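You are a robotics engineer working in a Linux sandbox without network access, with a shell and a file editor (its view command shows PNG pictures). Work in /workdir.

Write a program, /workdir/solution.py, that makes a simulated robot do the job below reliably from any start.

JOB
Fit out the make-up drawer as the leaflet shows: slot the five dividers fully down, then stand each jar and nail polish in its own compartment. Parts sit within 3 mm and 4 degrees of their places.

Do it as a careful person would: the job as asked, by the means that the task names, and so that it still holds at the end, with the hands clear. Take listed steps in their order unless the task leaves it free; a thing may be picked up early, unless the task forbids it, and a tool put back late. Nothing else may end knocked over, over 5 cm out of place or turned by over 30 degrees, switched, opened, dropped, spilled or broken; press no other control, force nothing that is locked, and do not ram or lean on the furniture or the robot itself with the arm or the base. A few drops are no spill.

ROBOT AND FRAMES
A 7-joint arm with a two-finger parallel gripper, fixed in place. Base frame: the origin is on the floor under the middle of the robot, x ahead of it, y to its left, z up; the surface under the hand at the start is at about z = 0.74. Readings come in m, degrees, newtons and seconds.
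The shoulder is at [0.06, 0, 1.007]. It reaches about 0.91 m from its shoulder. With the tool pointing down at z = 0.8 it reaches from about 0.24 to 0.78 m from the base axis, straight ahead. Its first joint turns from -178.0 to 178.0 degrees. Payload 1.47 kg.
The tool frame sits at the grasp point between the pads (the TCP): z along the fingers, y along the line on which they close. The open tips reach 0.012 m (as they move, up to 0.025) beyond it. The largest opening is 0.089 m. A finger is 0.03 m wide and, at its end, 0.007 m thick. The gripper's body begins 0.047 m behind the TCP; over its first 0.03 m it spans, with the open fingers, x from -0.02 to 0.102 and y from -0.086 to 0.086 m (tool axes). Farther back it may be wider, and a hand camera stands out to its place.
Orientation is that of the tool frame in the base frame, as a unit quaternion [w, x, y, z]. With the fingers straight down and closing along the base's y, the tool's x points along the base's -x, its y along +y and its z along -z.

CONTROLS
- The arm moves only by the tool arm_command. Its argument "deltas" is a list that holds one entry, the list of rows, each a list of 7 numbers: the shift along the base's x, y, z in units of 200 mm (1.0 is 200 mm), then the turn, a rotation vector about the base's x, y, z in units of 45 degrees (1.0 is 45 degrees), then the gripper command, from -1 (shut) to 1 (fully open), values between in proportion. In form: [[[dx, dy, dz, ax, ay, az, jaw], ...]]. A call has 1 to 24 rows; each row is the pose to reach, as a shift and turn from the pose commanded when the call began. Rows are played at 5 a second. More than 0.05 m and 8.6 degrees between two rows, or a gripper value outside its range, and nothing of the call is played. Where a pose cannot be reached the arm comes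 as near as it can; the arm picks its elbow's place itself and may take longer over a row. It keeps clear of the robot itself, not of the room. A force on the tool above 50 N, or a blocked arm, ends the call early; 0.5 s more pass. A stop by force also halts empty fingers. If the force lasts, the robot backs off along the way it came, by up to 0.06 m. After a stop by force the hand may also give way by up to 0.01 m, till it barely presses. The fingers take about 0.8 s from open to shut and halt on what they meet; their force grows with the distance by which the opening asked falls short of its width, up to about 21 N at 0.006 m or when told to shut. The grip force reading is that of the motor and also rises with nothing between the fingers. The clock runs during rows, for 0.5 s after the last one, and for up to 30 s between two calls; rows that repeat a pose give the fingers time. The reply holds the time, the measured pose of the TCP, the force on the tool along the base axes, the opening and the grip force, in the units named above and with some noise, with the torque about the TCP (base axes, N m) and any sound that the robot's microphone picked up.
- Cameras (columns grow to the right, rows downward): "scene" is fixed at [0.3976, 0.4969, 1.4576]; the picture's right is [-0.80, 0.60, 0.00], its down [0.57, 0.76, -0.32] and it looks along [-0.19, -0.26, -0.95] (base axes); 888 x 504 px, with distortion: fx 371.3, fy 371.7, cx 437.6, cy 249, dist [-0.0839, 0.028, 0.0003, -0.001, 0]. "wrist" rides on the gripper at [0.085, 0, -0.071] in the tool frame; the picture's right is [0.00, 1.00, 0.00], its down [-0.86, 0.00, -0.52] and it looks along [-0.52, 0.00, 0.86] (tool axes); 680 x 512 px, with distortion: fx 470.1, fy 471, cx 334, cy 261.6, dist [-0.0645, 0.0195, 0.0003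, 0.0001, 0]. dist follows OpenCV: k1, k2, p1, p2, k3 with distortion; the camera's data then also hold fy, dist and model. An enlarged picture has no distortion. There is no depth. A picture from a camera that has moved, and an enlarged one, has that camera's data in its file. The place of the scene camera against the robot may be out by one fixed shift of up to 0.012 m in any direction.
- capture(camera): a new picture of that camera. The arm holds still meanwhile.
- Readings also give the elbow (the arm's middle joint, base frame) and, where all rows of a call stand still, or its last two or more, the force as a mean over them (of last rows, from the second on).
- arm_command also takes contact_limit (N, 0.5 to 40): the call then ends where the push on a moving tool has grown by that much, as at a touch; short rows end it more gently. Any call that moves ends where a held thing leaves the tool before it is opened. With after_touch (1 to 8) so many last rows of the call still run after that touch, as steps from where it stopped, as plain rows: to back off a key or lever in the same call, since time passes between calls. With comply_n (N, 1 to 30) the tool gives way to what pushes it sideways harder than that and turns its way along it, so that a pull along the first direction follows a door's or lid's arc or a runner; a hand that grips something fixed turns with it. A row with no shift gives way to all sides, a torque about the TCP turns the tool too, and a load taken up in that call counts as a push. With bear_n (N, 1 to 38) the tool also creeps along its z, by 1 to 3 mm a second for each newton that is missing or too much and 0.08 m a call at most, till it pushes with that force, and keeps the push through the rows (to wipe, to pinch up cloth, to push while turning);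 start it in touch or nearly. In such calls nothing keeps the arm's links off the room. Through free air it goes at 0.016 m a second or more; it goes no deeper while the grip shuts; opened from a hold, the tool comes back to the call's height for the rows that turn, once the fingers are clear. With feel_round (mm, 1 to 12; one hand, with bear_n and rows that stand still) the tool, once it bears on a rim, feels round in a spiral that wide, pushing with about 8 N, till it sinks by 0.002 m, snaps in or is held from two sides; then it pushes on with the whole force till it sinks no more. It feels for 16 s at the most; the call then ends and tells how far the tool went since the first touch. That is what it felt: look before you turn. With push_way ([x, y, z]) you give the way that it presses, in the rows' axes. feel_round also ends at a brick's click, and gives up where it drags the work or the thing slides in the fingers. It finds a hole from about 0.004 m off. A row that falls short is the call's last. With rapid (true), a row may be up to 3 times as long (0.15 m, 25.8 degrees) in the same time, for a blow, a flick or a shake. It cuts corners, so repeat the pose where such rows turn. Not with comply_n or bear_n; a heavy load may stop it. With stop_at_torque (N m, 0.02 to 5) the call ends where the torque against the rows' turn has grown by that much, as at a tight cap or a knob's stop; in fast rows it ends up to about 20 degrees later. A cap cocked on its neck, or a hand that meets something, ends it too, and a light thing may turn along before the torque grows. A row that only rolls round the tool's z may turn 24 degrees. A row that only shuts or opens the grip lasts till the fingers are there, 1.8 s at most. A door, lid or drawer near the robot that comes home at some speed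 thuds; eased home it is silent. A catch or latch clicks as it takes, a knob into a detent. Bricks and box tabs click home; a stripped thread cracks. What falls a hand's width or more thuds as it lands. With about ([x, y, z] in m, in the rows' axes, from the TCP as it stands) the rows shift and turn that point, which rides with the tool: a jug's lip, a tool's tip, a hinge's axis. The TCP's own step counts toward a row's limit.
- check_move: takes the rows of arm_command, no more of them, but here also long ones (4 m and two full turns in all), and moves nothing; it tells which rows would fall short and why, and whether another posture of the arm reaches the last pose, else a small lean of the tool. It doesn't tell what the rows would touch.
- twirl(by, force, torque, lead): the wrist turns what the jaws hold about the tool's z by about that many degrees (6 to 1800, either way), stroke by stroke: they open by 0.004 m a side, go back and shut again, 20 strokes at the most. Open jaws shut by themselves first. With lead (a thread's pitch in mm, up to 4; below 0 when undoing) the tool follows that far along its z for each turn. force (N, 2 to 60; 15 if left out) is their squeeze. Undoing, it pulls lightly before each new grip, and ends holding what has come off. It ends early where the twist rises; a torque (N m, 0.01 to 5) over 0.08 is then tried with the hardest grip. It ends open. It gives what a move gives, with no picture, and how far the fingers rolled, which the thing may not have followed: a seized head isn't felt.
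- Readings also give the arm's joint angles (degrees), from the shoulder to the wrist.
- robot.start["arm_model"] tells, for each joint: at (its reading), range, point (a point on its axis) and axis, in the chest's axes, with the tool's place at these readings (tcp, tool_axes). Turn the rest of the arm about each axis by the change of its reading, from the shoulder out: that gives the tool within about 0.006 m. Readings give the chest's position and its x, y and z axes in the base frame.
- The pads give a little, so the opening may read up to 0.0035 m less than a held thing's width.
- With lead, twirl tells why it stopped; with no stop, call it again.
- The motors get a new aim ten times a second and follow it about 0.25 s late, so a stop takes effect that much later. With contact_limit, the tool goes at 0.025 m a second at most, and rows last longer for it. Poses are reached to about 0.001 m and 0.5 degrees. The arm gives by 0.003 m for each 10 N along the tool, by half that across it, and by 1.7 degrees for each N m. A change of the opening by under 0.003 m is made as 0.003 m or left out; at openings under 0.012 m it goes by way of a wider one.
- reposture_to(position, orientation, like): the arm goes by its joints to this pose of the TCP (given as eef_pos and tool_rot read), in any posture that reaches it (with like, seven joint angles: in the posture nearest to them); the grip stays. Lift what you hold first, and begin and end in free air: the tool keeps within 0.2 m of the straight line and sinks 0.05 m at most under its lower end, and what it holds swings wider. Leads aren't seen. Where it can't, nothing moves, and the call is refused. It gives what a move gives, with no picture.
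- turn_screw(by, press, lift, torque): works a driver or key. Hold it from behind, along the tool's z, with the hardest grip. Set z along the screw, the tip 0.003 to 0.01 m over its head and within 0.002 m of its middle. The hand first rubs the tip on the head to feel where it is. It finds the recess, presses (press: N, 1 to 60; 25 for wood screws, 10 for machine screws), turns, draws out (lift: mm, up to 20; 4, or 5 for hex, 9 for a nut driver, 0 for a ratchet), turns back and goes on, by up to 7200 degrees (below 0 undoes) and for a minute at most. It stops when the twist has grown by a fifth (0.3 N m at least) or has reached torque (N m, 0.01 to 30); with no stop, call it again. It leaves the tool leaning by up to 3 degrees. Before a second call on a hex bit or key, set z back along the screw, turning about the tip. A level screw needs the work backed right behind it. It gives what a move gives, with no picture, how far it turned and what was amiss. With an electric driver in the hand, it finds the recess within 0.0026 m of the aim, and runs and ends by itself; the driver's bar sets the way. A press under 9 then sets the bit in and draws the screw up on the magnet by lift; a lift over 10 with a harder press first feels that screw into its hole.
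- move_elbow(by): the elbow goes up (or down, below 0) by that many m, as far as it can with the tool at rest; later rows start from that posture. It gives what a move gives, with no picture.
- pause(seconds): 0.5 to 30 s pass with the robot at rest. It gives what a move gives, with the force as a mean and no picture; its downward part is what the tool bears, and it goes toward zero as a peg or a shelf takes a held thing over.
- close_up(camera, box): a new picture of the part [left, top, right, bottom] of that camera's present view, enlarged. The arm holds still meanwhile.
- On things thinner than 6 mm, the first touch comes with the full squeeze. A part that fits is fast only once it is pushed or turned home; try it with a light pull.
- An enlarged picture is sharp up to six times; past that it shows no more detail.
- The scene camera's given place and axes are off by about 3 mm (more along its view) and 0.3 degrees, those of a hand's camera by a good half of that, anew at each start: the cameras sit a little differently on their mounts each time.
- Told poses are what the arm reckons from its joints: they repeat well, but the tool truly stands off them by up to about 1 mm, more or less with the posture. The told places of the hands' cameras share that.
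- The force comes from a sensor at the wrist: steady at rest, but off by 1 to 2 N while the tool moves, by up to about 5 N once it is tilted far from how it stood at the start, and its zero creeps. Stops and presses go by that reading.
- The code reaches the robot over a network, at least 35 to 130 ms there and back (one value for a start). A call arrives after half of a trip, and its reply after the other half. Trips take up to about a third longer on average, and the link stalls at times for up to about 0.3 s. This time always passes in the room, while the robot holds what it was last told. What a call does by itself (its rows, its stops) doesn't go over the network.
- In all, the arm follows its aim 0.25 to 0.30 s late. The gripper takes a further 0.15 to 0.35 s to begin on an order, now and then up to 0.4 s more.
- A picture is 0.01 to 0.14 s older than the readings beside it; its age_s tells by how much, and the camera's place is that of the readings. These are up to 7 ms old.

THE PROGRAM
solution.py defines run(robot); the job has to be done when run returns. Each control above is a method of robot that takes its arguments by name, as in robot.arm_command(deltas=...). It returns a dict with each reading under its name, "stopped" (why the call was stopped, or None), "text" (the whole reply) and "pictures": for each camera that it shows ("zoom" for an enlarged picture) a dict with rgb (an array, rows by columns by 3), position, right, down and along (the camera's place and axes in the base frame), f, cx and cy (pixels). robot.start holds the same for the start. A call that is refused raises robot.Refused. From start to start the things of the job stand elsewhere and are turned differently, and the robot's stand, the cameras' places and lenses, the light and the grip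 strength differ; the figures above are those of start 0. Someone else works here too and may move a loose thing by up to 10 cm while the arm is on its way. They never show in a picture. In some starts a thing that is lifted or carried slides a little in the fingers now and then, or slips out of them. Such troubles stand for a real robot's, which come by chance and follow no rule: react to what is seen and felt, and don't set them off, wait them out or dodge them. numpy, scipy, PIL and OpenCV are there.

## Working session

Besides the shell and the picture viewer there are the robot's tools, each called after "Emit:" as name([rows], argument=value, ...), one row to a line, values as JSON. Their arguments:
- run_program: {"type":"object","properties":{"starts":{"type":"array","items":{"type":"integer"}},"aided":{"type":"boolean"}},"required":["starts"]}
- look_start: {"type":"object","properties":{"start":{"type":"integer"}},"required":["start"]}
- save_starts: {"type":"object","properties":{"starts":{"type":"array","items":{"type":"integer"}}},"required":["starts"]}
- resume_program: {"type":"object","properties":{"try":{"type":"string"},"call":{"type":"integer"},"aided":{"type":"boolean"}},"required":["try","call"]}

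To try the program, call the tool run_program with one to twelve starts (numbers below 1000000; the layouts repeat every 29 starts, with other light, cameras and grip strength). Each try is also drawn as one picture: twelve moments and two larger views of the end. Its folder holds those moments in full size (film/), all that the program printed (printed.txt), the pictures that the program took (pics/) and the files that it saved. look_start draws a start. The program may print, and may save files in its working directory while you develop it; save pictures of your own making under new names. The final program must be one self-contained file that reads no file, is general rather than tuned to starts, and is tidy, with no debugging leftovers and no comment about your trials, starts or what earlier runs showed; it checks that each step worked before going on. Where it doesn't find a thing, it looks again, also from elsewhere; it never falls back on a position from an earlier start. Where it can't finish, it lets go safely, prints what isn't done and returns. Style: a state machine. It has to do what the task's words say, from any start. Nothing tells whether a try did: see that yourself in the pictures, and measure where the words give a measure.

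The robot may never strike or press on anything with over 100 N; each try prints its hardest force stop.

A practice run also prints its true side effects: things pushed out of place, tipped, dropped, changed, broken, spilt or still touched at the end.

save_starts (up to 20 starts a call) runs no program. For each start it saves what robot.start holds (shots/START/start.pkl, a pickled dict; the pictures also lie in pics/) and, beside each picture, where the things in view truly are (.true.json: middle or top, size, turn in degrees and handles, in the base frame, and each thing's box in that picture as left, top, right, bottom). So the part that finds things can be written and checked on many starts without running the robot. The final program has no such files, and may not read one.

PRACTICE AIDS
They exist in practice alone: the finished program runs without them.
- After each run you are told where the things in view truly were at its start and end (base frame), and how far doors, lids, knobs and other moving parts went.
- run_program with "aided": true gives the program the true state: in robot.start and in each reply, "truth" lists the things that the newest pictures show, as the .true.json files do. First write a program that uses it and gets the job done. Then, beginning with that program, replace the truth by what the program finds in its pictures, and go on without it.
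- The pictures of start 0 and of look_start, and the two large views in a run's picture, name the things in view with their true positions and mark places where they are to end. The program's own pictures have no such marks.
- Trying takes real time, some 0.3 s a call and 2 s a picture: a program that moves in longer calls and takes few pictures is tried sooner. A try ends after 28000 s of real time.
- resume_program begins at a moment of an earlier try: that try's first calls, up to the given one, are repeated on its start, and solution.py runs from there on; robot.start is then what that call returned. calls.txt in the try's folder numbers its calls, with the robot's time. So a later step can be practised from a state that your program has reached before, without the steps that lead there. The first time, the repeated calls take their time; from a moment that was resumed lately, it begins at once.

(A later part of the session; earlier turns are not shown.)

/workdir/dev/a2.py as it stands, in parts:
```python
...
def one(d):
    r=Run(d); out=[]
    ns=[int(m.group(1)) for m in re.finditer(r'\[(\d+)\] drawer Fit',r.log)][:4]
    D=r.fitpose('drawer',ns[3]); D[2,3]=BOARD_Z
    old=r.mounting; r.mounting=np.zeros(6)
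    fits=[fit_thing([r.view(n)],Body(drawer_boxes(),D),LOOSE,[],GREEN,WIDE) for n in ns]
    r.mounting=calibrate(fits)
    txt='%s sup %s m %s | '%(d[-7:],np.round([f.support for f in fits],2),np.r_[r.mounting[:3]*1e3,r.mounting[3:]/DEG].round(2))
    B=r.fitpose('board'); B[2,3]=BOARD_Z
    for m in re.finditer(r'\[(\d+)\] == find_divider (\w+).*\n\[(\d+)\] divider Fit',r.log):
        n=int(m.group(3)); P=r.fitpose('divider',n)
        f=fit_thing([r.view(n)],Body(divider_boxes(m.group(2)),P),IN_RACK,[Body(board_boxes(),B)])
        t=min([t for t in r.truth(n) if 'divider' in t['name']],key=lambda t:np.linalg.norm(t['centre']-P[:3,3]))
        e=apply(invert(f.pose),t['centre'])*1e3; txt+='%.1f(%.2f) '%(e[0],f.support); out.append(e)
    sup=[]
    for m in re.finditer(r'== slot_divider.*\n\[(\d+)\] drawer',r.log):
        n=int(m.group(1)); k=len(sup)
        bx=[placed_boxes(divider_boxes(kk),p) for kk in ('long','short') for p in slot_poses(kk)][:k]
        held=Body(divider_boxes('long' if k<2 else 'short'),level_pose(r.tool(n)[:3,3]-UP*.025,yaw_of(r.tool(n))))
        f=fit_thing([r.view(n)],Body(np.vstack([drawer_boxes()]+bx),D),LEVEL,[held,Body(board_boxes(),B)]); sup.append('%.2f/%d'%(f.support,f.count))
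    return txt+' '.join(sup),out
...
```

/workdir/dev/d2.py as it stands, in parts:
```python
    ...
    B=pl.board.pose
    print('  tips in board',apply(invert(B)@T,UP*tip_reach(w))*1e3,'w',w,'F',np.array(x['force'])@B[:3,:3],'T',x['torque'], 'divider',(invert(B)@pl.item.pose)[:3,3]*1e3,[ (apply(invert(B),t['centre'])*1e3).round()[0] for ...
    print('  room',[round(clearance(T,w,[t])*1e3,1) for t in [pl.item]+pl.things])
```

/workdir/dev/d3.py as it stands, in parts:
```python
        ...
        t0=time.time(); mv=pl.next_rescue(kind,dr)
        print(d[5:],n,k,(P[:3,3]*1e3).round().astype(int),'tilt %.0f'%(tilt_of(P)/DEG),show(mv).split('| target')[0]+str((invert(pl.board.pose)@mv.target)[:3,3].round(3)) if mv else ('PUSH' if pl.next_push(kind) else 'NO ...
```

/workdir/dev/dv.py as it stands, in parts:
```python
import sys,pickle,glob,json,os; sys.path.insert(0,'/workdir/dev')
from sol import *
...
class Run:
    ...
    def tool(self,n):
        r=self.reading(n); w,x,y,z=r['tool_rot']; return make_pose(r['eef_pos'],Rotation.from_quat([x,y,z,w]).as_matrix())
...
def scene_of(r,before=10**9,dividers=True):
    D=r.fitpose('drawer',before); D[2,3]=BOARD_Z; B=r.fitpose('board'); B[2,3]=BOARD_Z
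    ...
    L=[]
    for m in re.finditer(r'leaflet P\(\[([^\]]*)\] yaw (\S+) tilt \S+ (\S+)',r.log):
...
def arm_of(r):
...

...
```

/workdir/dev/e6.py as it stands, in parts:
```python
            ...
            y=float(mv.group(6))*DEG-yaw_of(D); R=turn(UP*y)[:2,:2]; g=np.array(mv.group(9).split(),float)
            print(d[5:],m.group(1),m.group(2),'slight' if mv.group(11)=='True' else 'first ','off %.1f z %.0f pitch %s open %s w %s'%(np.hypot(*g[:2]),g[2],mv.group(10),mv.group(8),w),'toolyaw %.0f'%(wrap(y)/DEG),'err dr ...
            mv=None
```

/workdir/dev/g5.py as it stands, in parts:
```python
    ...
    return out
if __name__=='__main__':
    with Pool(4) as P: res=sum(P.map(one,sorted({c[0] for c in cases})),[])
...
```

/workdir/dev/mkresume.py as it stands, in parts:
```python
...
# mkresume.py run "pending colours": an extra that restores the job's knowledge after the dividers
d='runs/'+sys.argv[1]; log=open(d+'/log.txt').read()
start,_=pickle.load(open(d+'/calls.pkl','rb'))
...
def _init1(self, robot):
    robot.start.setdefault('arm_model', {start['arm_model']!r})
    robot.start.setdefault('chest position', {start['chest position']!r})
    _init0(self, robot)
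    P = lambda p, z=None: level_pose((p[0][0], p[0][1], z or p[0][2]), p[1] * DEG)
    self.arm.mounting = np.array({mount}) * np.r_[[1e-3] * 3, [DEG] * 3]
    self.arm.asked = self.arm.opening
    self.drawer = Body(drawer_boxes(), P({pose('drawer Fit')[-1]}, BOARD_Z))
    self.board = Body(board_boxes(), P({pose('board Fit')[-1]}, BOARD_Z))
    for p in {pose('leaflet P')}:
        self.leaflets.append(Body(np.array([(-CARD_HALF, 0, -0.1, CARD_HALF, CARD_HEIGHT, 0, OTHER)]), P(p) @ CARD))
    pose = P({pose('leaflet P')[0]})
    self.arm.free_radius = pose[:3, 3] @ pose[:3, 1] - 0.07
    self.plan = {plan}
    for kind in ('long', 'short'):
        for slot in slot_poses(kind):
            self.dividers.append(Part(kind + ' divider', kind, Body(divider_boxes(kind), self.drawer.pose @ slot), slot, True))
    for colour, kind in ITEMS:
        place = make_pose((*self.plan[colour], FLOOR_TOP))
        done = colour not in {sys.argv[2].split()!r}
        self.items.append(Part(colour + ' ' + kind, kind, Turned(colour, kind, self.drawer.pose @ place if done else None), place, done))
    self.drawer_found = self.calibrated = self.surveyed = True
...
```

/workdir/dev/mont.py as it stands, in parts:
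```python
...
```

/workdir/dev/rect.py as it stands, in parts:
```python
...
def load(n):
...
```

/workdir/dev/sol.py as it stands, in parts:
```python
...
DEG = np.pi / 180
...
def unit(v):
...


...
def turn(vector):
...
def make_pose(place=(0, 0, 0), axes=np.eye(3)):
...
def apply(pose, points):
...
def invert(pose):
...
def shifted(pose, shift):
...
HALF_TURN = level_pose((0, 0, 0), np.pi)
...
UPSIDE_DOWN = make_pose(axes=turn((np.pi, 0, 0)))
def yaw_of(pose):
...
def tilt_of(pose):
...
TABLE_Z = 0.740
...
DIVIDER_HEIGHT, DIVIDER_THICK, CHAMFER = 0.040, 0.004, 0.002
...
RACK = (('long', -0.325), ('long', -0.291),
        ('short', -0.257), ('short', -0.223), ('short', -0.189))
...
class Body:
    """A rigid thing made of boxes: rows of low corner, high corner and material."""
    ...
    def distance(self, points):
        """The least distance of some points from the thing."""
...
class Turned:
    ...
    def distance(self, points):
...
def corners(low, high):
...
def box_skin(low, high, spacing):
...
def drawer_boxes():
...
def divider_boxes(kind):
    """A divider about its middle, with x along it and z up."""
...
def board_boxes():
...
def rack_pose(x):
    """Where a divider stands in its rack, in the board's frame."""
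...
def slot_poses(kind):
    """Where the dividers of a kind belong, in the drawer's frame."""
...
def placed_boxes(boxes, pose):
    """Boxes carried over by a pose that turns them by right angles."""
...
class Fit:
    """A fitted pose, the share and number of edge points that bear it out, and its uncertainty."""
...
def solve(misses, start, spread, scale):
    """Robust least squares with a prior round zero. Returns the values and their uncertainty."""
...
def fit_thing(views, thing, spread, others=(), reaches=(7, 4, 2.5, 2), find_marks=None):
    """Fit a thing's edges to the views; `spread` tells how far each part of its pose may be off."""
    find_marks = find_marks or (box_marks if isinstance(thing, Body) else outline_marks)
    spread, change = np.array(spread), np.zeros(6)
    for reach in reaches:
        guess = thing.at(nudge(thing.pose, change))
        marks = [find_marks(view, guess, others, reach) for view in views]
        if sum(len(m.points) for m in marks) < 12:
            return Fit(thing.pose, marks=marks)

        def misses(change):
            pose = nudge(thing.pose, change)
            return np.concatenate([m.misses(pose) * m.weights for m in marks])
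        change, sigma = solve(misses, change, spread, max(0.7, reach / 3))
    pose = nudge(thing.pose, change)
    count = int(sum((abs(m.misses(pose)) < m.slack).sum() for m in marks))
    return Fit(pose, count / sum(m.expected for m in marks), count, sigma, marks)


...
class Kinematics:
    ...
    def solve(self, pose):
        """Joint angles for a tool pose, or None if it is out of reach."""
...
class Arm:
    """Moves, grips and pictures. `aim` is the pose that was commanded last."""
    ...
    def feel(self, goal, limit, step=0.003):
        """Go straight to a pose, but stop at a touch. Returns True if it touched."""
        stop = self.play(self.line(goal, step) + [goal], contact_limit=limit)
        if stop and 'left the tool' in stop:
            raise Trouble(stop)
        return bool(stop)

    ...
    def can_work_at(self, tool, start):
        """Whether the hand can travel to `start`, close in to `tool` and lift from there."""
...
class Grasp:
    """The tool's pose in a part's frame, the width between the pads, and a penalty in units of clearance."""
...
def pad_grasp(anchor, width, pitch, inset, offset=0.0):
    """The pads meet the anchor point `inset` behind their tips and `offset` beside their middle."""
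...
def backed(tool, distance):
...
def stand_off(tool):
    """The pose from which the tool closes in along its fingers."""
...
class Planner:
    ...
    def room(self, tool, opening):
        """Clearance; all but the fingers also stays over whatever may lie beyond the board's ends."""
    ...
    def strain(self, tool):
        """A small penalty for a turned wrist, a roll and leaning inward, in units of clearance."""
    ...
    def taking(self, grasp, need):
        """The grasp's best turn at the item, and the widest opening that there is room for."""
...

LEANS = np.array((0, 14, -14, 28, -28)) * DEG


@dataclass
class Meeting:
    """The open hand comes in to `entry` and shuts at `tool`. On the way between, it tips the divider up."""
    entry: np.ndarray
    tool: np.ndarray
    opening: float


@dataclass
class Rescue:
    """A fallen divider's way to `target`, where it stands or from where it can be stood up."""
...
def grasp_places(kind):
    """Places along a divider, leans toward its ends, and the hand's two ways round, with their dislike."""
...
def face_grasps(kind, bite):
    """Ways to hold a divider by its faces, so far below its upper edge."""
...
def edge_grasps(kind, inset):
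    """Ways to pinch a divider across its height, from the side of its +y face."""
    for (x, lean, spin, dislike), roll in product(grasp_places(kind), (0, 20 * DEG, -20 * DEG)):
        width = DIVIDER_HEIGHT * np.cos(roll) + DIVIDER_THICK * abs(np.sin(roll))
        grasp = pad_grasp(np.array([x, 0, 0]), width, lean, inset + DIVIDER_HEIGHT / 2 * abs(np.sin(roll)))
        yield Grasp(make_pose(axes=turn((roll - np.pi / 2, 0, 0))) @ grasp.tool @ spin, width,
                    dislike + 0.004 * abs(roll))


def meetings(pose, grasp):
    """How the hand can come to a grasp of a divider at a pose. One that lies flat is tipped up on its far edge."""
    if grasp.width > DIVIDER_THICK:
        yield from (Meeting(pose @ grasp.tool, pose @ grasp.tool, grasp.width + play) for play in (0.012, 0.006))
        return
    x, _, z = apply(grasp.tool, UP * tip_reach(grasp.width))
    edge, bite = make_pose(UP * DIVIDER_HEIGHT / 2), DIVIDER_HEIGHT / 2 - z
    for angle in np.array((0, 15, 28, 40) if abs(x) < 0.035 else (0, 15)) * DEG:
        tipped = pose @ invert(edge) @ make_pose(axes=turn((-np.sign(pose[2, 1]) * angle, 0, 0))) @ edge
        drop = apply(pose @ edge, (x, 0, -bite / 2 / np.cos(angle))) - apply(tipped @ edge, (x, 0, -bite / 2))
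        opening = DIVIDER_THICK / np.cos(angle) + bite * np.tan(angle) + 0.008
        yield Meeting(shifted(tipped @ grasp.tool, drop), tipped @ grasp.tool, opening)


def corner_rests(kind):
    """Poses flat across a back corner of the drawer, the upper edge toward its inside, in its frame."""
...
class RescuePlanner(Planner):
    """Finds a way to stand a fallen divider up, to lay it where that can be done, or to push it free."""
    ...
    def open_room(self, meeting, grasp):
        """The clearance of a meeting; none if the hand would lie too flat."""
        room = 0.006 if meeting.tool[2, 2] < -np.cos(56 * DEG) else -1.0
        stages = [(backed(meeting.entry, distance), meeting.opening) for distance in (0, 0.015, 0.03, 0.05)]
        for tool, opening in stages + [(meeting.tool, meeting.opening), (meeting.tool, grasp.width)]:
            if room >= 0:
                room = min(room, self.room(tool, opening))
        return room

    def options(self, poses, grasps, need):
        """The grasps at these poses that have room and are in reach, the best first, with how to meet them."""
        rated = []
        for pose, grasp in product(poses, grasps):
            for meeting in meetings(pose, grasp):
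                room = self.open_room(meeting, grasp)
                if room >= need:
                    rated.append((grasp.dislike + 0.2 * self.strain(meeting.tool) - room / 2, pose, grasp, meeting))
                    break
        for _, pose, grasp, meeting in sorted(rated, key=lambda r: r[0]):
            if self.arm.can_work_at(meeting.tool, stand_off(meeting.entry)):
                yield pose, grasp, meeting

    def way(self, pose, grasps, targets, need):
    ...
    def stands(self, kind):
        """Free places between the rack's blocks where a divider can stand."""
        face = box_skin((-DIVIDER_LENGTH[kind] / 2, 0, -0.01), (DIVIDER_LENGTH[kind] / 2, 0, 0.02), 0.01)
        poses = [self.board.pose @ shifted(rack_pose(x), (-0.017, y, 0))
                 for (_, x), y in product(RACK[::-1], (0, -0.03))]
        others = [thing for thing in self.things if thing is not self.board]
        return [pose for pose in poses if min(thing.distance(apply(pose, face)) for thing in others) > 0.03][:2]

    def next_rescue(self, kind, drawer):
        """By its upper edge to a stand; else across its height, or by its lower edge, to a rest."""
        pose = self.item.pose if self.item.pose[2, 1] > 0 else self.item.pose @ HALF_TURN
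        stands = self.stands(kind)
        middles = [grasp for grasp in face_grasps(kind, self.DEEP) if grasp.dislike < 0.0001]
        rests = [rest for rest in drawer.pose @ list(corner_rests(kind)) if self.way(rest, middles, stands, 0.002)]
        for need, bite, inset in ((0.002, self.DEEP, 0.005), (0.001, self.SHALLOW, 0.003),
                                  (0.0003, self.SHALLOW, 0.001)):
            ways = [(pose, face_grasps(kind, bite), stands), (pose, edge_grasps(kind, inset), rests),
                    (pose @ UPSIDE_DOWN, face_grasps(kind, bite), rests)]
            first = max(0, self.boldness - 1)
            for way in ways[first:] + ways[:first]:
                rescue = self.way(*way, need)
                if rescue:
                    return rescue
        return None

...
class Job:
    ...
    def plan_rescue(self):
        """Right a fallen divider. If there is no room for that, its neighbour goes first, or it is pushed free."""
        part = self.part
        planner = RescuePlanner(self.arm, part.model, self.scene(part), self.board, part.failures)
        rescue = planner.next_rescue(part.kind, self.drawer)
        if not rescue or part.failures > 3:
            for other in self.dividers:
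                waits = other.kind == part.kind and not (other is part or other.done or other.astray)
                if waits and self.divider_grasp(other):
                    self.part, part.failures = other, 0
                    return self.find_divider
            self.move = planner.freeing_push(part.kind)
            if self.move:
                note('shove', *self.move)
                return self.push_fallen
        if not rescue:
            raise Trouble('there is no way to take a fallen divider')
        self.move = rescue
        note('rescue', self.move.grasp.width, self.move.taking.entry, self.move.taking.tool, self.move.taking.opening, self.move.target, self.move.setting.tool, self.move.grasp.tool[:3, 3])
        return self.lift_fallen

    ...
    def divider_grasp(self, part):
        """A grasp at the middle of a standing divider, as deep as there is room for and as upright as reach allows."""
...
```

```bash
cd /workdir; cat > dev/h1.py <<'E'
import sys,time; sys.path.insert(0,'/workdir/dev')
from dv import *
def stray_pose(r,n):
    m=re.search(r'\[%d\] stray Fit\(\[([^\]]*)\] yaw (\S+) tilt (\S+) .*\) \[([^\]]*)\]'%n,r.log)
    p=np.array(m.group(1).split(),float)/1e3; yaw=float(m.group(2))*DEG; row=unit(np.array(m.group(4).split(),float))
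    pitch=-np.arcsin(row[0]); roll=np.arctan2(row[1],row[2])
    return make_pose(p,Rotation.from_euler('ZYX',[yaw,pitch,roll]).as_matrix())
def setup(r,n,others):
    dr,bd,L=scene_of(r,n,False); arm=arm_of(r)
    things=[dr,bd,*L]+[Body(divider_boxes(RACK[k][0]),bd.pose@rack_pose(RACK[k][1])) for k in others]
    return arm,dr,bd,things
if __name__=='__main__':
  for d,n,others in (('035_start2',42,(1,2,3,4)),('035_start2',67,(2,3,4)),('035_start2',83,(2,3,4)),('035_start19',47,(1,2,3,4)),('035_start19',84,(1,2,3,4))):
    r=Run('runs/'+d); pose=stray_pose(r,n); arm,dr,bd,things=setup(r,n,others)
    print('==',d,n,'in board',(apply(invert(bd.pose),pose[:3,3])*1e3).round(),'in drawer',(apply(invert(dr.pose),pose[:3,3])*1e3).round(),'r',np.hypot(*pose[:2,3]).round(3), 'free',arm.free_radius)
    pl=RescuePlanner(arm,Body(divider_boxes('long'),pose),things,bd,0)
    pose=pose if pose[2,1]>0 else pose@HALF_TURN
    print(' up axis in board',(bd.pose[:3,:3].T@pose[:3,2]).round(2))
    stands=pl.stands('long'); print(' stands',[(apply(invert(bd.pose),s[:3,3])*1e3).round() for s in stands])
    middles=[g for g in face_grasps('long',pl.DEEP) if g.dislike<0.0001]
    rests=[rest for rest in dr.pose@list(corner_rests('long')) if pl.way(rest,middles,stands,0.002)]
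    print(' rests',len(rests))
    for name,p,gs,tg in (('face',pose,list(face_grasps('long',0.010)),stands),('edge',pose,list(edge_grasps('long',0.001)),rests),('under',pose@UPSIDE_DOWN,list(face_grasps('long',0.010)),rests)):
        rooms=[(pl.open_room(m,g),g,m) for g in gs for m in meetings(p,g)]
        ok=[x for x in rooms if x[0]>=0.0003]
        reach=[x for x in ok if arm.can_work_at(x[2].tool,stand_off(x[2].entry))]
        print(' ',name,'best room %.4f'%max(x[0] for x in rooms),'with room',len(ok),'in reach',len(reach), 'xs',sorted({round(x[1].tool[0,3],2) for x in ok}))
E
python3 dev/h1.py
```

```text
== 035_start2 42 in board [-357.    2.   -1.] in drawer [-358.  -21.   -1.] r 0.689 free 0.6757831429375154
 up axis in board [-0.95  0.   -0.32]
 stands [array([-342.,    0.,   20.]), array([-342.,  -30.,   20.])]
 rests 6
  face best room -1.0000 with room 0 in reach 0 xs []
  edge best room -0.0018 with room 0 in reach 0 xs []
  under best room -0.0042 with room 0 in reach 0 xs []
== 035_start2 67 in board [-357.    1.   -1.] in drawer [-358.  -21.   -1.] r 0.688 free 0.6757831429375154
 up axis in board [-0.95  0.01 -0.32]
 stands [array([-308.,    0.,   20.]), array([-308.,  -30.,   20.])]
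 rests 6
  face best room -1.0000 with room 0 in reach 0 xs []
  edge best room -0.0016 with room 0 in reach 0 xs []
  under best room -0.0039 with room 0 in reach 0 xs []
== 035_start2 83 in board [-364.   41.   -2.] in drawer [-364.   19.   -2.] r 0.723 free 0.6757831429375154
 up axis in board [-0.96 -0.   -0.26]
 stands [array([-308.,    0.,   20.]), array([-308.,  -30.,   20.])]
 rests 6
  face best room -1.0000 with room 0 in reach 0 xs []
  edge best room -0.0042 with room 0 in reach 0 xs []
  under best room -0.0039 with room 0 in reach 0 xs []
== 035_start19 47 in board [-18.  -3.  40.] in drawer [-18. -25.  40.] r 0.549 free 0.6358422105379264
 up axis in board [ 0.31  0.94 -0.1 ]
 stands [array([-342.,    0.,   20.]), array([-342.,  -30.,   20.])]
 rests 0
  face best room -0.0017 with room 0 in reach 0 xs []
  edge best room 0.0060 with room 376 in reach 364 xs [np.float64(-0.08), np.float64(-0.07), np.float64(-0.06), np.float64(-0.05), np.float64(-0.04), np.float64(-0.03), np.float64(-0.02), np.float64(-0.01), np.float64(0.0), np.float64(0.01), np.float64(0.02), np.float64(0.03), np.float64(0.04), np.float64(0.05), np.float64(0.06), np.float64(0.07), np.float64(0.08), np.float64(0.09), np.float64(0.1), np.float64(0.11), np.float64(0.13)]
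  under best room -0.0055 with room 0 in reach 0 xs []
== 035_start19 84 in board [-18.  -3.  40.] in drawer [-18. -25.  40.] r 0.549 free 0.6358422105379264
 up axis in board [ 0.32  0.94 -0.08]
 stands [array([-342.,    0.,   20.]), array([-342.,  -30.,   20.])]
 rests 0
  face best room -0.0012 with room 0 in reach 0 xs []
  edge best room 0.0060 with room 375 in reach 367 xs [np.float64(-0.08), np.float64(-0.07), np.float64(-0.06), np.float64(-0.05), np.float64(-0.04), np.float64(-0.03), np.float64(-0.02), np.float64(-0.01), np.float64(0.0), np.float64(0.01), np.float64(0.02), np.float64(0.03), np.float64(0.04), np.float64(0.05), np.float64(0.06), np.float64(0.07), np.float64(0.08), np.float64(0.09), np.float64(0.1), np.float64(0.11), np.float64(0.13)]
  under best room -0.0056 with room 0 in reach 0 xs []
```

```bash
cd /workdir; nproc; cat > dev/h2.py <<'E'
import sys,time; sys.path.insert(0,'/workdir/dev')
from h1 import *
def strays():
    out=[]
    for d in sorted(glob.glob('runs/0*_start*')):
        if not os.path.exists(d+'/log.txt'): continue
        log=open(d+'/log.txt').read()
        if 'stray Fit' not in log or 'board Fit' not in log: continue
        r=Run(d); kind=None; lines=log.split('\n'); seen=[]; done=0; laid=False
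        for i,l in enumerate(lines):
            m=re.match(r'\[(\d+)\] == \w+ (long|short) divider',l)
            if m: kind=m.group(2)
            if '== slot_divider' in l: done+=1
            if 'DROPPED' in l or 'left the tool' in l: laid=False
            if '] laid' in l: laid=True
            m=re.match(r'\[(\d+)\] stray Fit.*sup (\S+) n (\d+).*\) \[',l)
            if m and float(m.group(2))>0.55 and '== judge' in lines[i+1]:
                n=int(m.group(1)); p=stray_pose(r,n); dr,bd,L=scene_of(r,n,False)
                if any(np.linalg.norm(p[:3,3]-q)<0.006 for q in seen): continue
                seen.append(p[:3,3])
                out.append(dict(run=d[5:],n=n,kind=kind,done=done,laid=laid,B=invert(bd.pose)@p,D=invert(dr.pose)@p,DB=invert(bd.pose)@dr.pose,next=re.sub(r'\[\d+\] ','',lines[i+2])[:22]))
    return out
if __name__=='__main__':
    S=strays(); pickle.dump(S,open('dev/strays.pkl','wb')); print(len(S), sum(not s['laid'] for s in S))
    for s in S:
        if not s['laid']:
            B=s['B']; print(s['run'],s['kind'],s['done'],(B[:3,3]*1e3).round().astype(int),'yaw %.0f'%((yaw_of(B)/DEG)%180),'tilt %.0f'%(tilt_of(B)/DEG),'pitch %.0f'%abs(np.degrees(np.arcsin(B[2,0]))),'up',B[:2,2].round(1),s['next'][3:12])
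E
python3 dev/h2.py
```

```text
2
107 94
018_start0 long 0 [-325    0   21] yaw 90 tilt 1 pitch 0 up [ 0. -0.] free_slot
018_start0 long 1 [-292    0   21] yaw 90 tilt 4 pitch 0 up [ 0.1 -0. ] free_slot
018_start0 short 2 [-236    1   29] yaw 90 tilt 55 pitch 0 up [0.8 0. ] free_slot
018_start0 short 2 [-242    3   22] yaw 90 tilt 65 pitch 0 up [0.9 0. ] free_slot
018_start0 short 2 [-236    5   20] yaw 90 tilt 0 pitch 0 up [0. 0.] free_slot
018_start3 long 0 [-312  -17   20] yaw 90 tilt 0 pitch 0 up [ 0. -0.] free_slot
018_start3 long 1 [-292    1   21] yaw 90 tilt 0 pitch 0 up [ 0. -0.] free_slot
018_start3 short 3 [-66  22  76] yaw 90 tilt 3 pitch 3 up [-0.  -0.1] free_slot
018_start3 short 4 [-205    8   20] yaw 90 tilt 0 pitch 0 up [ 0. -0.] free_slot
018_start7 long 0 [-325    0   21] yaw 90 tilt 0 pitch 0 up [ 0. -0.] free_slot
018_start7 long 1 [-241  -49   21] yaw 86 tilt 12 pitch 0 up [ 0.2 -0. ] free_slot
018_start7 long 1 [-268 -132   18] yaw 93 tilt 33 pitch 0 up [0.5 0. ] free_slot
018_start7 short 2 [-271    0   20] yaw 90 tilt 0 pitch 0 up [0. 0.] free_slot
018_start7 short 3 [-245    1   17] yaw 90 tilt 91 pitch 0 up [-1.  0.] free_slot
018_start7 short 3 [-212  -28   16] yaw 90 tilt 91 pitch 0 up [ 1. -0.] free_slot
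018_start7 short 4 [-173  -15   20] yaw 90 tilt 0 pitch 0 up [ 0. -0.] free_slot
018_start9 long 0 [-269  -54   43] yaw 99 tilt 91 pitch 0 up [-1.  -0.2] free_slot
018_start9 long 0 [-261  -53   42] yaw 107 tilt 91 pitch 0 up [-1.  -0.3] free_slot
018_start9 long 0 [-251  -50   43] yaw 115 tilt 91 pitch 0 up [-0.9 -0.4] free_slot
018_start9 long 0 [-244  -47   43] yaw 118 tilt 92 pitch 0 up [-0.9 -0.5] free_slot
018_start9 long 0 [-235  -43   43] yaw 123 tilt 91 pitch 0 up [-0.8 -0.5] free_slot
019_start0 long 0 [-325    0   19] yaw 90 tilt 1 pitch 0 up [ 0. -0.] free_slot
019_start0 long 1 [-291    2   21] yaw 90 tilt 0 pitch 0 up [-0. -0.] free_slot
019_start0 short 2 [-234    2   29] yaw 90 tilt 55 pitch 0 up [0.8 0. ] free_slot
019_start0 short 2 [-235    4   20] yaw 90 tilt 1 pitch 0 up [-0.  0.] free_slot
019_start0 short 2 [-235   44   20] yaw 90 tilt 1 pitch 1 up [-0. -0.] free_slot
019_start0 short 3 [-223    0   20] yaw 90 tilt 1 pitch 0 up [0. 0.] free_slot
019_start0 short 4 [-169   -4   12] yaw 89 tilt 115 pitch 0 up [ 0.9 -0. ] free_slot
019_start12 long 0 [-331   -6   16] yaw 91 tilt 91 pitch 0 up [-1. -0.] free_slot
019_start12 long 1 [-288    1   28] yaw 89 tilt 8 pitch 4 up [ 0.1 -0.1] free_slot
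019_start12 short 2 [-257   -1   20] yaw 90 tilt 0 pitch 0 up [0. 0.] free_slot
019_start12 short 3 [-194    7   34] yaw 90 tilt 0 pitch 0 up [0. 0.] free_slot
019_start12 short 4 [ 8 24 69] yaw 91 tilt 11 pitch 9 up [ 0.1 -0.2] free_slot
019_start3 long 0 [-311  -17   20] yaw 91 tilt 0 pitch 0 up [-0. -0.] free_slot
019_start3 long 0 [-311  -59   20] yaw 91 tilt 0 pitch 0 up [-0.  0.] free_slot
019_start3 long 1 [-291    0   20] yaw 90 tilt 0 pitch 0 up [ 0. -0.] free_slot
019_start3 short 3 [-66  23  64] yaw 90 tilt 2 pitch 2 up [ 0. -0.] free_slot
019_start3 short 4 [-207    4   21] yaw 90 tilt 1 pitch 0 up [ 0. -0.] free_slot
019_start3 short 5 [-190    0   21] yaw 90 tilt 1 pitch 0 up [ 0. -0.] free_slot
019_start9 long 0 [-266  -55   23] yaw 90 tilt 33 pitch 3 up [ 0.5 -0. ] free_slot
019_start9 long 1 [-18  52  59] yaw 169 tilt 15 pitch 15 up [0.3 0. ] free_slot
019_start9 short 3 [-224    2   21] yaw 90 tilt 1 pitch 0 up [ 0. -0.] free_slot
019_start9 short 4 [-200    0   28] yaw 90 tilt 39 pitch 0 up [-0.6 -0. ] free_slot
019_start9 short 4 [-206   -2   17] yaw 90 tilt 92 pitch 0 up [-1. -0.] free_slot
020_start0 long 0 [-325    0   21] yaw 90 tilt 1 pitch 0 up [ 0. -0.] free_slot
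020_start0 long 1 [-290   -2   21] yaw 90 tilt 1 pitch 0 up [ 0. -0.] free_slot
020_start0 short 2 [-257   -1   20] yaw 90 tilt 1 pitch 0 up [0. 0.] free_slot
020_start0 short 3 [-223   -1   21] yaw 90 tilt 1 pitch 0 up [ 0. -0.] free_slot
020_start0 short 4 [-187   -2   29] yaw 88 tilt 5 pitch 5 up [ 0.  -0.1] free_slot
020_start16 long 0 [ 0 -5 55] yaw 173 tilt 14 pitch 14 up [ 0.2 -0. ] free_slot
020_start16 long 0 [-340   10   20] yaw 90 tilt 1 pitch 0 up [0. 0.] free_slot
020_start16 long 2 [-12  55  25] yaw 180 tilt 2 pitch 0 up [-0.  0.] free_slot
020_start16 short 4 [-65  22  64] yaw 90 tilt 3 pitch 3 up [ 0. -0.] free_slot
020_start16 short 5 [-107   27   56] yaw 92 tilt 91 pitch 9 up [1. 0.] free_slot
020_start16 short 6 [-169   -1   12] yaw 88 tilt 66 pitch 0 up [-0.9  0. ] free_slot
020_start2 long 0 [-323   -2   28] yaw 89 tilt 4 pitch 4 up [ 0.  -0.1] free_slot
020_start2 long 0 [-328  -31   16] yaw 90 tilt 87 pitch 0 up [ 1. -0.] free_slot
020_start2 long 0 [-328   11   16] yaw 90 tilt 85 pitch 0 up [ 1. -0.] free_slot
020_start2 long 0 [-321   43   12] yaw 89 tilt 87 pitch 4 up [ 1. -0.] free_slot
020_start5 long 1 [ 0 -9 26] yaw 0 tilt 0 pitch 0 up [-0. -0.] free_slot
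020_start5 long 1 [-291   -1   28] yaw 91 tilt 4 pitch 4 up [ 0.  -0.1] free_slot
020_start5 short 3 [-46  27  55] yaw 86 tilt 90 pitch 9 up [ 1.  -0.1] free_slot
020_start5 short 4 [ 0 18 25] yaw 90 tilt 4 pitch 2 up [0. 0.] free_slot
020_start5 short 4 [-189    1   20] yaw 90 tilt 0 pitch 0 up [0. 0.] free_slot
022_start309 short 3 [-223    0   20] yaw 90 tilt 0 pitch 0 up [0. 0.] free_slot
022_start309 short 4 [-189    0   21] yaw 90 tilt 0 pitch 0 up [-0.  0.] free_slot
022_start311 long 0 [-324   -1   23] yaw 90 tilt 0 pitch 0 up [0. 0.] free_slot
023_start319 short 4 [-189   -1   20] yaw 90 tilt 0 pitch 0 up [0. 0.] free_slot
023_start319 short 4 [-182   -3   31] yaw 89 tilt 19 pitch 3 up [ 0.3 -0. ] free_slot
023_start322 long 0 [-325   -2   21] yaw 90 tilt 0 pitch 0 up [0. 0.] free_slot
023_start331 long 1 [-276    0   22] yaw 90 tilt 65 pitch 0 up [ 0.9 -0. ] free_slot
024_start13 long 0 [-328    0   28] yaw 90 tilt 7 pitch 3 up [-0.1  0.1] free_slot
024_start2 long 0 [-325    0   21] yaw 90 tilt 0 pitch 0 up [0. 0.] free_slot
024_start2 long 0 [-19  -3  58] yaw 169 tilt 15 pitch 15 up [ 0.3 -0. ] free_slot
024_start2 short 3 [-223    1   21] yaw 90 tilt 1 pitch 0 up [0. 0.] free_slot
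024_start4 short 3 [-224    0   21] yaw 90 tilt 1 pitch 0 up [ 0. -0.] free_slot
024_start4 short 4 [-190    0   21] yaw 90 tilt 0 pitch 0 up [0. 0.] free_slot
025_start353 short 4 [-189    0   21] yaw 90 tilt 0 pitch 0 up [-0.  0.] free_slot
025_start356 short 4 [-189    1   21] yaw 90 tilt 0 pitch 0 up [ 0. -0.] free_slot
029_start4 short 2 [-258    0   21] yaw 90 tilt 1 pitch 0 up [ 0. -0.] free_slot
029_start4 short 3 [-224    0   21] yaw 90 tilt 1 pitch 0 up [ 0. -0.] free_slot
029_start4 short 4 [-189    0   21] yaw 90 tilt 0 pitch 0 up [-0.  0.] free_slot
035_start13 long 0 [-265  -48   22] yaw 90 tilt 26 pitch 2 up [ 0.4 -0. ] free_slot
035_start13 long 1 [-278  -15   20] yaw 90 tilt 0 pitch 0 up [ 0. -0.] free_slot
035_start13 short 4 [-17  12  53] yaw 89 tilt 93 pitch 1 up [ 1. -0.] free_slot
035_start13 short 5 [-189   -3   21] yaw 90 tilt 0 pitch 0 up [ 0. -0.] free_slot
035_start19 long 0 [-18  -3  40] yaw 160 tilt 96 pitch 14 up [0.3 0.9] free_slot
035_start2 long 0 [-357    2   -1] yaw 90 tilt 109 pitch 0 up [-0.9  0. ] free_slot
035_start2 long 1 [-364   41   -2] yaw 90 tilt 105 pitch 0 up [-1. -0.] free_slot
035_start6 long 0 [-30  -1  60] yaw 165 tilt 16 pitch 16 up [0.3 0. ] free_slot
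035_start6 long 1 [-290   -1   20] yaw 90 tilt 1 pitch 0 up [ 0. -0.] free_slot
035_start6 short 3 [-81  25  54] yaw 91 tilt 90 pitch 10 up [-1. -0.] free_slot
035_start6 short 4 [-20  26  54] yaw 93 tilt 89 pitch 10 up [1.  0.1] free_slot
035_start6 short 6 [66 23 58] yaw 91 tilt 19 pitch 19 up [0.  0.3] free_slot
```

```bash
cd /workdir; cat > dev/h3.py <<'E'
import sys,time; sys.path.insert(0,'/workdir/dev')
from h1 import *
def layouts():
    f='dev/layouts.pkl'
    if os.path.exists(f): return pickle.load(open(f,'rb'))
    out={}
    for d in sorted(glob.glob('runs/02[2-9]_start*')+glob.glob('runs/03*_start*'),reverse=True):
        k=int(d.split('start')[1].split('_')[0])%29
        if k in out or not os.path.exists(d+'/calls.pkl'): continue
        r=Run(d)
        if 'board Fit' not in r.log: continue
        n=int(re.search(r'\[(\d+)\] board Fit',r.log).group(1))
        dr,bd,L=scene_of(r,n,False); a=arm_of(r)
        st={q:v for q,v in r.start.items() if q not in('pictures','truth')}
        out[k]=(st,a.free_radius,dr.pose,bd.pose,[(l.boxes,l.pose) for l in L])
    pickle.dump(out,open(f,'wb')); return out
def world(lay,k,drawer_in_board=None):
    """divider k is the fallen one; those before it are in the drawer"""
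    st,fr,D,B,L=lay
    class R: start=st
    a=Arm(R); a.free_radius=fr
    if drawer_in_board is not None: D=B@drawer_in_board
    slots=[(q,p) for q in('long','short') for p in slot_poses(q)]
    dr=Body(np.vstack([drawer_boxes()]+[placed_boxes(divider_boxes(q),p) for q,p in slots[:k]]),D); bd=Body(board_boxes(),B)
    things=[dr,bd,*[Body(*l) for l in L]]+[Body(divider_boxes(q),B@rack_pose(x)) for q,x in RACK[k+1:]]
    return a,dr,bd,things
if __name__=='__main__':
  LY=layouts(); print(len(LY))
  for j in sorted(LY):
    row=[]
    for k in range(5):
        arm,dr,bd,things=world(LY[j],k); kind=RACK[k][0]
        pl=RescuePlanner(arm,None,things,bd,0); stands=pl.stands(kind)
        middles=[g for g in face_grasps(kind,pl.DEEP) if g.dislike<0.0001]
        rests=[rest for rest in dr.pose@list(corner_rests(kind)) if pl.way(rest,middles,stands,0.002)]
        row.append((len(stands),len(rests)))
    p=apply(bd.pose,(-0.325,0,0)); print(j,'rack r %.3f az %.0f'%(np.hypot(*p[:2]),np.degrees(np.arctan2(p[1],p[0]))),'drawer r %.3f'%np.hypot(*dr.pose[:2,3]),row)
E
time python3 dev/h3.py
```

```text
29
0 rack r 0.741 az 91 drawer r 0.564 [(2, 0), (2, 0), (2, 6), (2, 6), (2, 6)]
1 rack r 0.746 az 86 drawer r 0.603 [(2, 0), (2, 6), (2, 6), (2, 6), (2, 6)]
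2 rack r 0.666 az 85 drawer r 0.540 [(2, 6), (2, 6), (2, 6), (2, 6), (2, 6)]
3 rack r 0.657 az 85 drawer r 0.533 [(2, 6), (2, 6), (2, 6), (2, 6), (2, 6)]
4 rack r 0.660 az 81 drawer r 0.569 [(2, 6), (2, 6), (2, 6), (2, 6), (2, 6)]
5 rack r 0.661 az 85 drawer r 0.547 [(2, 6), (2, 6), (2, 6), (2, 6), (2, 6)]
6 rack r 0.672 az 81 drawer r 0.575 [(2, 6), (2, 6), (2, 6), (2, 6), (2, 6)]
7 rack r 0.760 az 50 drawer r 0.575 [(2, 0), (2, 6), (2, 6), (2, 6), (2, 6)]
8 rack r 0.801 az 51 drawer r 0.603 [(2, 0), (2, 0), (2, 6), (2, 6), (2, 6)]
9 rack r 0.728 az 86 drawer r 0.592 [(2, 0), (2, 6), (2, 6), (2, 6), (2, 6)]
10 rack r 0.696 az 91 drawer r 0.553 [(2, 6), (2, 6), (2, 6), (2, 6), (2, 6)]
11 rack r 0.772 az 90 drawer r 0.611 [(2, 0), (2, 0), (2, 0), (2, 6), (2, 6)]
12 rack r 0.615 az 79 drawer r 0.529 [(2, 6), (2, 6), (2, 6), (2, 6), (2, 6)]
13 rack r 0.692 az 86 drawer r 0.546 [(2, 6), (2, 6), (2, 6), (2, 6), (2, 6)]
14 rack r 0.747 az 88 drawer r 0.596 [(2, 0), (2, 0), (2, 6), (2, 6), (2, 6)]
15 rack r 0.728 az 93 drawer r 0.563 [(2, 0), (2, 6), (2, 6), (2, 6), (2, 6)]
16 rack r 0.610 az 79 drawer r 0.523 [(2, 6), (2, 6), (2, 6), (2, 6), (2, 6)]
17 rack r 0.720 az 84 drawer r 0.589 [(2, 6), (2, 6), (2, 6), (2, 6), (2, 6)]
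18 rack r 0.685 az 82 drawer r 0.576 [(2, 6), (2, 6), (2, 6), (2, 6), (2, 6)]
19 rack r 0.727 az 90 drawer r 0.566 [(2, 0), (2, 6), (2, 6), (2, 6), (2, 6)]
20 rack r 0.658 az 86 drawer r 0.526 [(2, 6), (2, 6), (2, 6), (2, 6), (2, 6)]
21 rack r 0.757 az 93 drawer r 0.582 [(2, 0), (2, 0), (2, 6), (2, 6), (2, 6)]
22 rack r 0.726 az 79 drawer r 0.621 [(2, 6), (2, 6), (2, 6), (2, 6), (2, 6)]
23 rack r 0.767 az 94 drawer r 0.580 [(2, 0), (2, 0), (2, 0), (2, 6), (2, 6)]
24 rack r 0.689 az 89 drawer r 0.543 [(2, 6), (2, 6), (2, 6), (2, 6), (2, 6)]
25 rack r 0.719 az 92 drawer r 0.562 [(2, 0), (2, 6), (2, 6), (2, 6), (2, 6)]
26 rack r 0.682 az 82 drawer r 0.579 [(2, 6), (2, 6), (2, 6), (2, 6), (2, 6)]
27 rack r 0.714 az 91 drawer r 0.552 [(2, 0), (2, 6), (2, 6), (2, 6), (2, 6)]
28 rack r 0.714 az 90 drawer r 0.554 [(2, 6), (2, 6), (2, 6), (2, 6), (2, 6)]
real	1m57.647s
user	1m57.482s
sys	0m0.076s
```

```bash
cd /workdir; cp -r dev/src dev/src_old10; cat > dev/h4.py <<'E'
import sys,time; sys.path.insert(0,'/workdir/dev')
from h3 import *
def eg(kind,inset,roll):
    for (x, lean, spin, dislike) in grasp_places(kind):
        width = DIVIDER_HEIGHT * np.cos(roll) + DIVIDER_THICK * abs(np.sin(roll))
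        grasp = pad_grasp(np.array([x, 0, 0]), width, lean, inset + DIVIDER_HEIGHT / 2 * abs(np.sin(roll)))
        yield Grasp(make_pose(axes=turn((roll - np.pi / 2, 0, 0))) @ grasp.tool @ spin, width, dislike + 0.004 * abs(roll))
if sys.argv[1]=='a':
  for d,n,others in (('035_start2',42,(1,2,3,4)),('035_start2',83,(2,3,4)),('035_start2',90,(2,3,4))):
    r=Run('runs/'+d); pose=stray_pose(r,n); arm,dr,bd,things=setup(r,n,others)
    pl=RescuePlanner(arm,Body(divider_boxes('long'),pose),things,bd,0)
    pose=pose if pose[2,1]>0 else pose@HALF_TURN
    c=apply(pose,corners((-.13,-.002,-.02),(.13,.002,.02))); print(n,'lowest corners over table',np.sort(c[:,2]-TABLE_Z)[:2].round(4), 'board dist',bd.distance(apply(pose,box_skin((-.13,-.002,-.02),(.13,.002,.02),(0.02,0.004,0.001)))).round(4))
    for inset in (0.001,0.0):
        print('  inset',inset,[(ro,round(1e3*max(min(pl.room(m.tool,m.opening),pl.room(m.tool,g.width)) for g in eg('long',inset,ro*DEG) for m in meetings(pose,g)),1)) for ro in (-20,-14,-10,-7,-4,0,4,7,10,14,20)])
else:
  LY=layouts()
  for j in (0,1,8,11,14,21,23):
    row=[]
    for k in range(3):
        arm,dr,bd,things=world(LY[j],k); kind=RACK[k][0]; t=time.time()
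        pl=RescuePlanner(arm,None,things,bd,0); stands=pl.stands(kind)
        middles=[g for g in face_grasps(kind,pl.DEEP) if abs(g.tool[0,3])<0.013]
        rests=[rest for rest in dr.pose@list(corner_rests(kind)) if pl.way(rest,middles,stands,0.002)]
        row.append((len(middles),len(rests),round(time.time()-t,1)))
    print(j,row)
E
python3 dev/h4.py a > /tmp/a.txt & python3 dev/h4.py b; wait; cat /tmp/a.txt | sed 's/np.float64//g'
```

```text
0 [(14, 0, 7.1), (14, 6, 3.5), (18, 6, 3.5)]
1 [(14, 6, 3.4), (14, 6, 2.8), (18, 6, 3.5)]
8 [(14, 6, 5.2), (14, 6, 3.6), (18, 6, 3.7)]
11 [(14, 0, 6.7), (14, 6, 3.3), (18, 6, 4.0)]
14 [(14, 6, 3.7), (14, 6, 3.3), (18, 6, 3.3)]
21 [(14, 0, 6.8), (14, 6, 3.7), (18, 6, 3.5)]
23 [(14, 0, 6.8), (14, 0, 6.1), (18, 6, 4.3)]
42 lowest corners over table [-0.0012 -0.0006] board dist -0.0011
  inset 0.001 [(-20, (-3.2)), (-14, (-3.8)), (-10, (-3.3)), (-7, (-6.1)), (-4, (-9.2)), (0, (-13.4)), (4, (-20.5)), (7, (-25.9)), (10, (-31.3)), (14, (-28.8)), (20, (-31.4))]
  inset 0.0 [(-20, (-2.2)), (-14, (-3.4)), (-10, (-2.3)), (-7, (-5.2)), (-4, (-8.2)), (0, (-12.4)), (4, (-19.6)), (7, (-25.0)), (10, (-30.4)), (14, (-28.4)), (20, (-32.1))]
83 lowest corners over table [-0.0003  0.0003] board dist -0.0002
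  inset 0.001 [(-20, (-4.3)), (-14, (-2.5)), (-10, (-3.5)), (-7, (-2.1)), (-4, (-4.6)), (0, (-8.6)), (4, (-15.6)), (7, (-20.9)), (10, (-26.2)), (14, (-31.6)), (20, (-30.6))]
  inset 0.0 [(-20, (-4.2)), (-14, (-3.5)), (-10, (-3.2)), (-7, (-1.1)), (-4, (-3.6)), (0, (-7.7)), (4, (-14.6)), (7, (-20.0)), (10, (-25.3)), (14, (-32.0)), (20, (-31.4))]
90 lowest corners over table [-0.0032  0.0007] board dist -0.0014
  inset 0.001 [(-20, (-2.8)), (-14, (-2.5)), (-10, (-2.0)), (-7, (-2.8)), (-4, (-5.3)), (0, (-9.5)), (4, (-16.5)), (7, (-21.9)), (10, (-27.3)), (14, (-29.0)), (20, (-30.5))]
  inset 0.0 [(-20, (-2.2)), (-14, (-2.7)), (-10, (-1.0)), (-7, (-1.8)), (-4, (-4.4)), (0, (-8.5)), (4, (-15.6)), (7, (-21.0)), (10, (-26.4)), (14, (-29.1)), (20, (-30.5))]
```

```bash
cd /workdir; cat > dev/h5.py <<'E'
import sys,time; sys.path.insert(0,'/workdir/dev')
from h3 import *
LY=layouts()
for j,k in ((0,0),(11,0),(21,0),(23,0),(23,1),(8,0)):
    arm,dr,bd,things=world(LY[j],k); kind=RACK[k][0]; K=arm.kinematics
    pl=RescuePlanner(arm,None,things,bd,0)
    row=[]
    for y in (0.04,0.02,0,-0.03):
        pose=bd.pose@shifted(rack_pose(RACK[k][1]),(-0.017,y,0))
        gs=[g for g in face_grasps(kind,pl.DEEP) if abs(g.tool[0,3])<0.06]
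        n=len(list(pl.options([pose,pose@HALF_TURN],gs,0.002)))
        js=[K.solve(pose@g.tool) for g in gs]; js=[q[0]/DEG for q in js if q is not None]
        row.append((y,n,len(js),round(min(js),1) if js else None))
    print(j,k,row)
E
python3 dev/h5.py | sed 's/np.float64//g'
```

```text
0 0 [(0.04, 0, 8, (100.4)), (0.02, 0, 10, (100.5)), (0, 0, 14, (100.4)), (-0.03, 0, 18, (100.8))]
11 0 [(0.04, 0, 2, (102.0)), (0.02, 0, 4, (102.0)), (0, 0, 6, (101.9)), (-0.03, 0, 12, (102.3))]
21 0 [(0.04, 0, 4, (104.0)), (0.02, 0, 6, (103.9)), (0, 0, 8, (103.9)), (-0.03, 0, 6, (104.3))]
23 0 [(0.04, 0, 0, None), (0.02, 0, 0, None), (0, 0, 0, None), (-0.03, 0, 2, (106.2))]
23 1 [(0.04, 0, 6, (101.2)), (0.02, 0, 10, (101.2)), (0, 0, 12, (101.1)), (-0.03, 0, 18, (101.5))]
8 0 [(0.04, 4, 2, (62.6)), (0.02, 8, 4, (62.5)), (0, 12, 6, (62.5)), (-0.03, 20, 12, (62.7))]
```

```bash
cd /workdir; python3 - <<'E'
import re
p='dev/src/p5_plan.py'; s=open(p).read()
def rep(a,b):
    global s
    assert s.count(a)==1,a
    s=s.replace(a,b)
rep('''    """The open hand comes in to `entry` and shuts at `tool`. On the way between, it tips the divider up."""
    entry: np.ndarray
    tool: np.ndarray
    opening: float
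''','''    """The open hand comes in to `entry` and shuts at `tool`.

    On the way between, it may tip the divider up, or land up to `give` early on what lies beneath."""
    entry: np.ndarray
    tool: np.ndarray
    opening: float
    give: float = 0.0
''')
rep('''product(grasp_places(kind), (0, 20 * DEG, -20 * DEG)):''','''product(grasp_places(kind), ROLLS):''')
rep('''LEANS = np.array((0, 14, -14, 28, -28)) * DEG
''','''LEANS = np.array((0, 14, -14, 28, -28)) * DEG
ROLLS = np.array((0, 9, -9, 20, -20)) * DEG
''')
rep('''        yield from (Meeting(pose @ grasp.tool, pose @ grasp.tool, grasp.width + play) for play in (0.012, 0.006))
''','''        for give, play in product((0.0, 0.0035), (0.012, 0.006)):
            yield Meeting(backed(pose @ grasp.tool, 2 * give), pose @ grasp.tool, grasp.width + play, give)
''')
rep('''        stages = [(backed(meeting.entry, distance), meeting.opening) for distance in (0, 0.015, 0.03, 0.05)]
        for tool, opening in stages + [(meeting.tool, meeting.opening), (meeting.tool, grasp.width)]:
''','''        landed = backed(meeting.tool, meeting.give)
        stages = [(backed(meeting.entry, distance), meeting.opening) for distance in (0, 0.015, 0.03, 0.05)]
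        for tool, opening in [(landed, meeting.opening), (landed, grasp.width), *stages]:
''')
rep('''                    rated.append((grasp.dislike + 0.2 * self.strain(meeting.tool) - room / 2, pose, grasp, meeting))
''','''                    dislike = grasp.dislike + meeting.give + 0.2 * self.strain(meeting.tool) - room / 2
                    rated.append((dislike, pose, grasp, meeting))
''')
rep('''        """Free places between the rack's blocks where a divider can stand."""
''','''        """Free places where a divider can stand: between the rack's blocks, and along the board's front."""
''')
rep('''        poses = [self.board.pose @ shifted(rack_pose(x), (-0.017, y, 0))
                 for (_, x), y in product(RACK[::-1], (0, -0.03))]
        others = [thing for thing in self.things if thing is not self.board]
        return [pose for pose in poses if min(thing.distance(apply(pose, face)) for thing in others) > 0.03][:2]
''','''        others = [thing for thing in self.things if thing is not self.board]

        def free(poses):
            return [pose for pose in self.board.pose @ poses
                    if min(thing.distance(apply(pose, face)) for thing in others) > 0.03]
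        in_rack = [shifted(rack_pose(x), (-0.017, y, 0)) for (_, x), y in product(RACK[::-1], (0, -0.03))]
        in_front = [make_pose((x, -0.152, DIVIDER_HEIGHT / 2)) for x in (-0.12, -0.16)]
        return free(in_rack)[:2] + free(in_front)[:1]
''')
open(p,'w').write(s)
p='dev/src/p7_job.py'; s=open(p).read()
rep('''                waits = other.kind == part.kind and not (other is part or other.done or other.astray)
                if waits and self.divider_grasp(other):
''','''                waits = other.kind == part.kind and not (other is part or other.done)
                if waits and (other.failures < part.failures if other.astray else self.divider_grasp(other)):
''')
open(p,'w').write(s)
E
cat dev/src/p*.py > dev/sol.py
cat > dev/h6.py <<'E'
import sys,time; sys.path.insert(0,'/workdir/dev')
from h3 import *
def describe(res,bd,dr):
    if not res: return 'NONE'
    t=apply(invert(bd.pose),res.target[:3,3]); where='rest' if tilt_of(res.target)>DEG else 'front' if t[1]<-0.1 else 'rack'
    return '%s->%s%s'%('edge' if res.grasp.width>0.01 else 'face',where,'*' if res.taking.give else '')
if __name__=='__main__':
  for d,n,others in (('035_start2',42,(1,2,3,4)),('035_start2',83,(2,3,4)),('035_start2',90,(2,3,4)),('035_start19',47,(1,2,3,4))):
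    r=Run('runs/'+d); pose=stray_pose(r,n); arm,dr,bd,things=setup(r,n,others); t=time.time()
    pl=RescuePlanner(arm,Body(divider_boxes('long'),pose),things,bd,0); res=pl.next_rescue('long',dr)
    print(d,n,len(pl.stands('long')),describe(res,bd,dr),res and (res.grasp.tool[:3,3].round(3),round(180-tilt_of(res.taking.tool)/DEG),res.taking.opening,pl.open_room(res.taking,res.grasp)),round(time.time()-t))
E
python3 dev/h6.py | sed 's/np.float64//g'
```

```text
035_start2 42 3 NONE None 6
035_start2 83 3 NONE None 6
035_start2 90 3 edge->rest* (array([ 0.106,  0.019, -0.003]), 8, (0.04613327148396643), (0.00220167823272166)) 6
035_start19 47 3 edge->rest (array([0.   , 0.019, 0.   ]), 15, (0.052000000000000005), 0.006) 15
```

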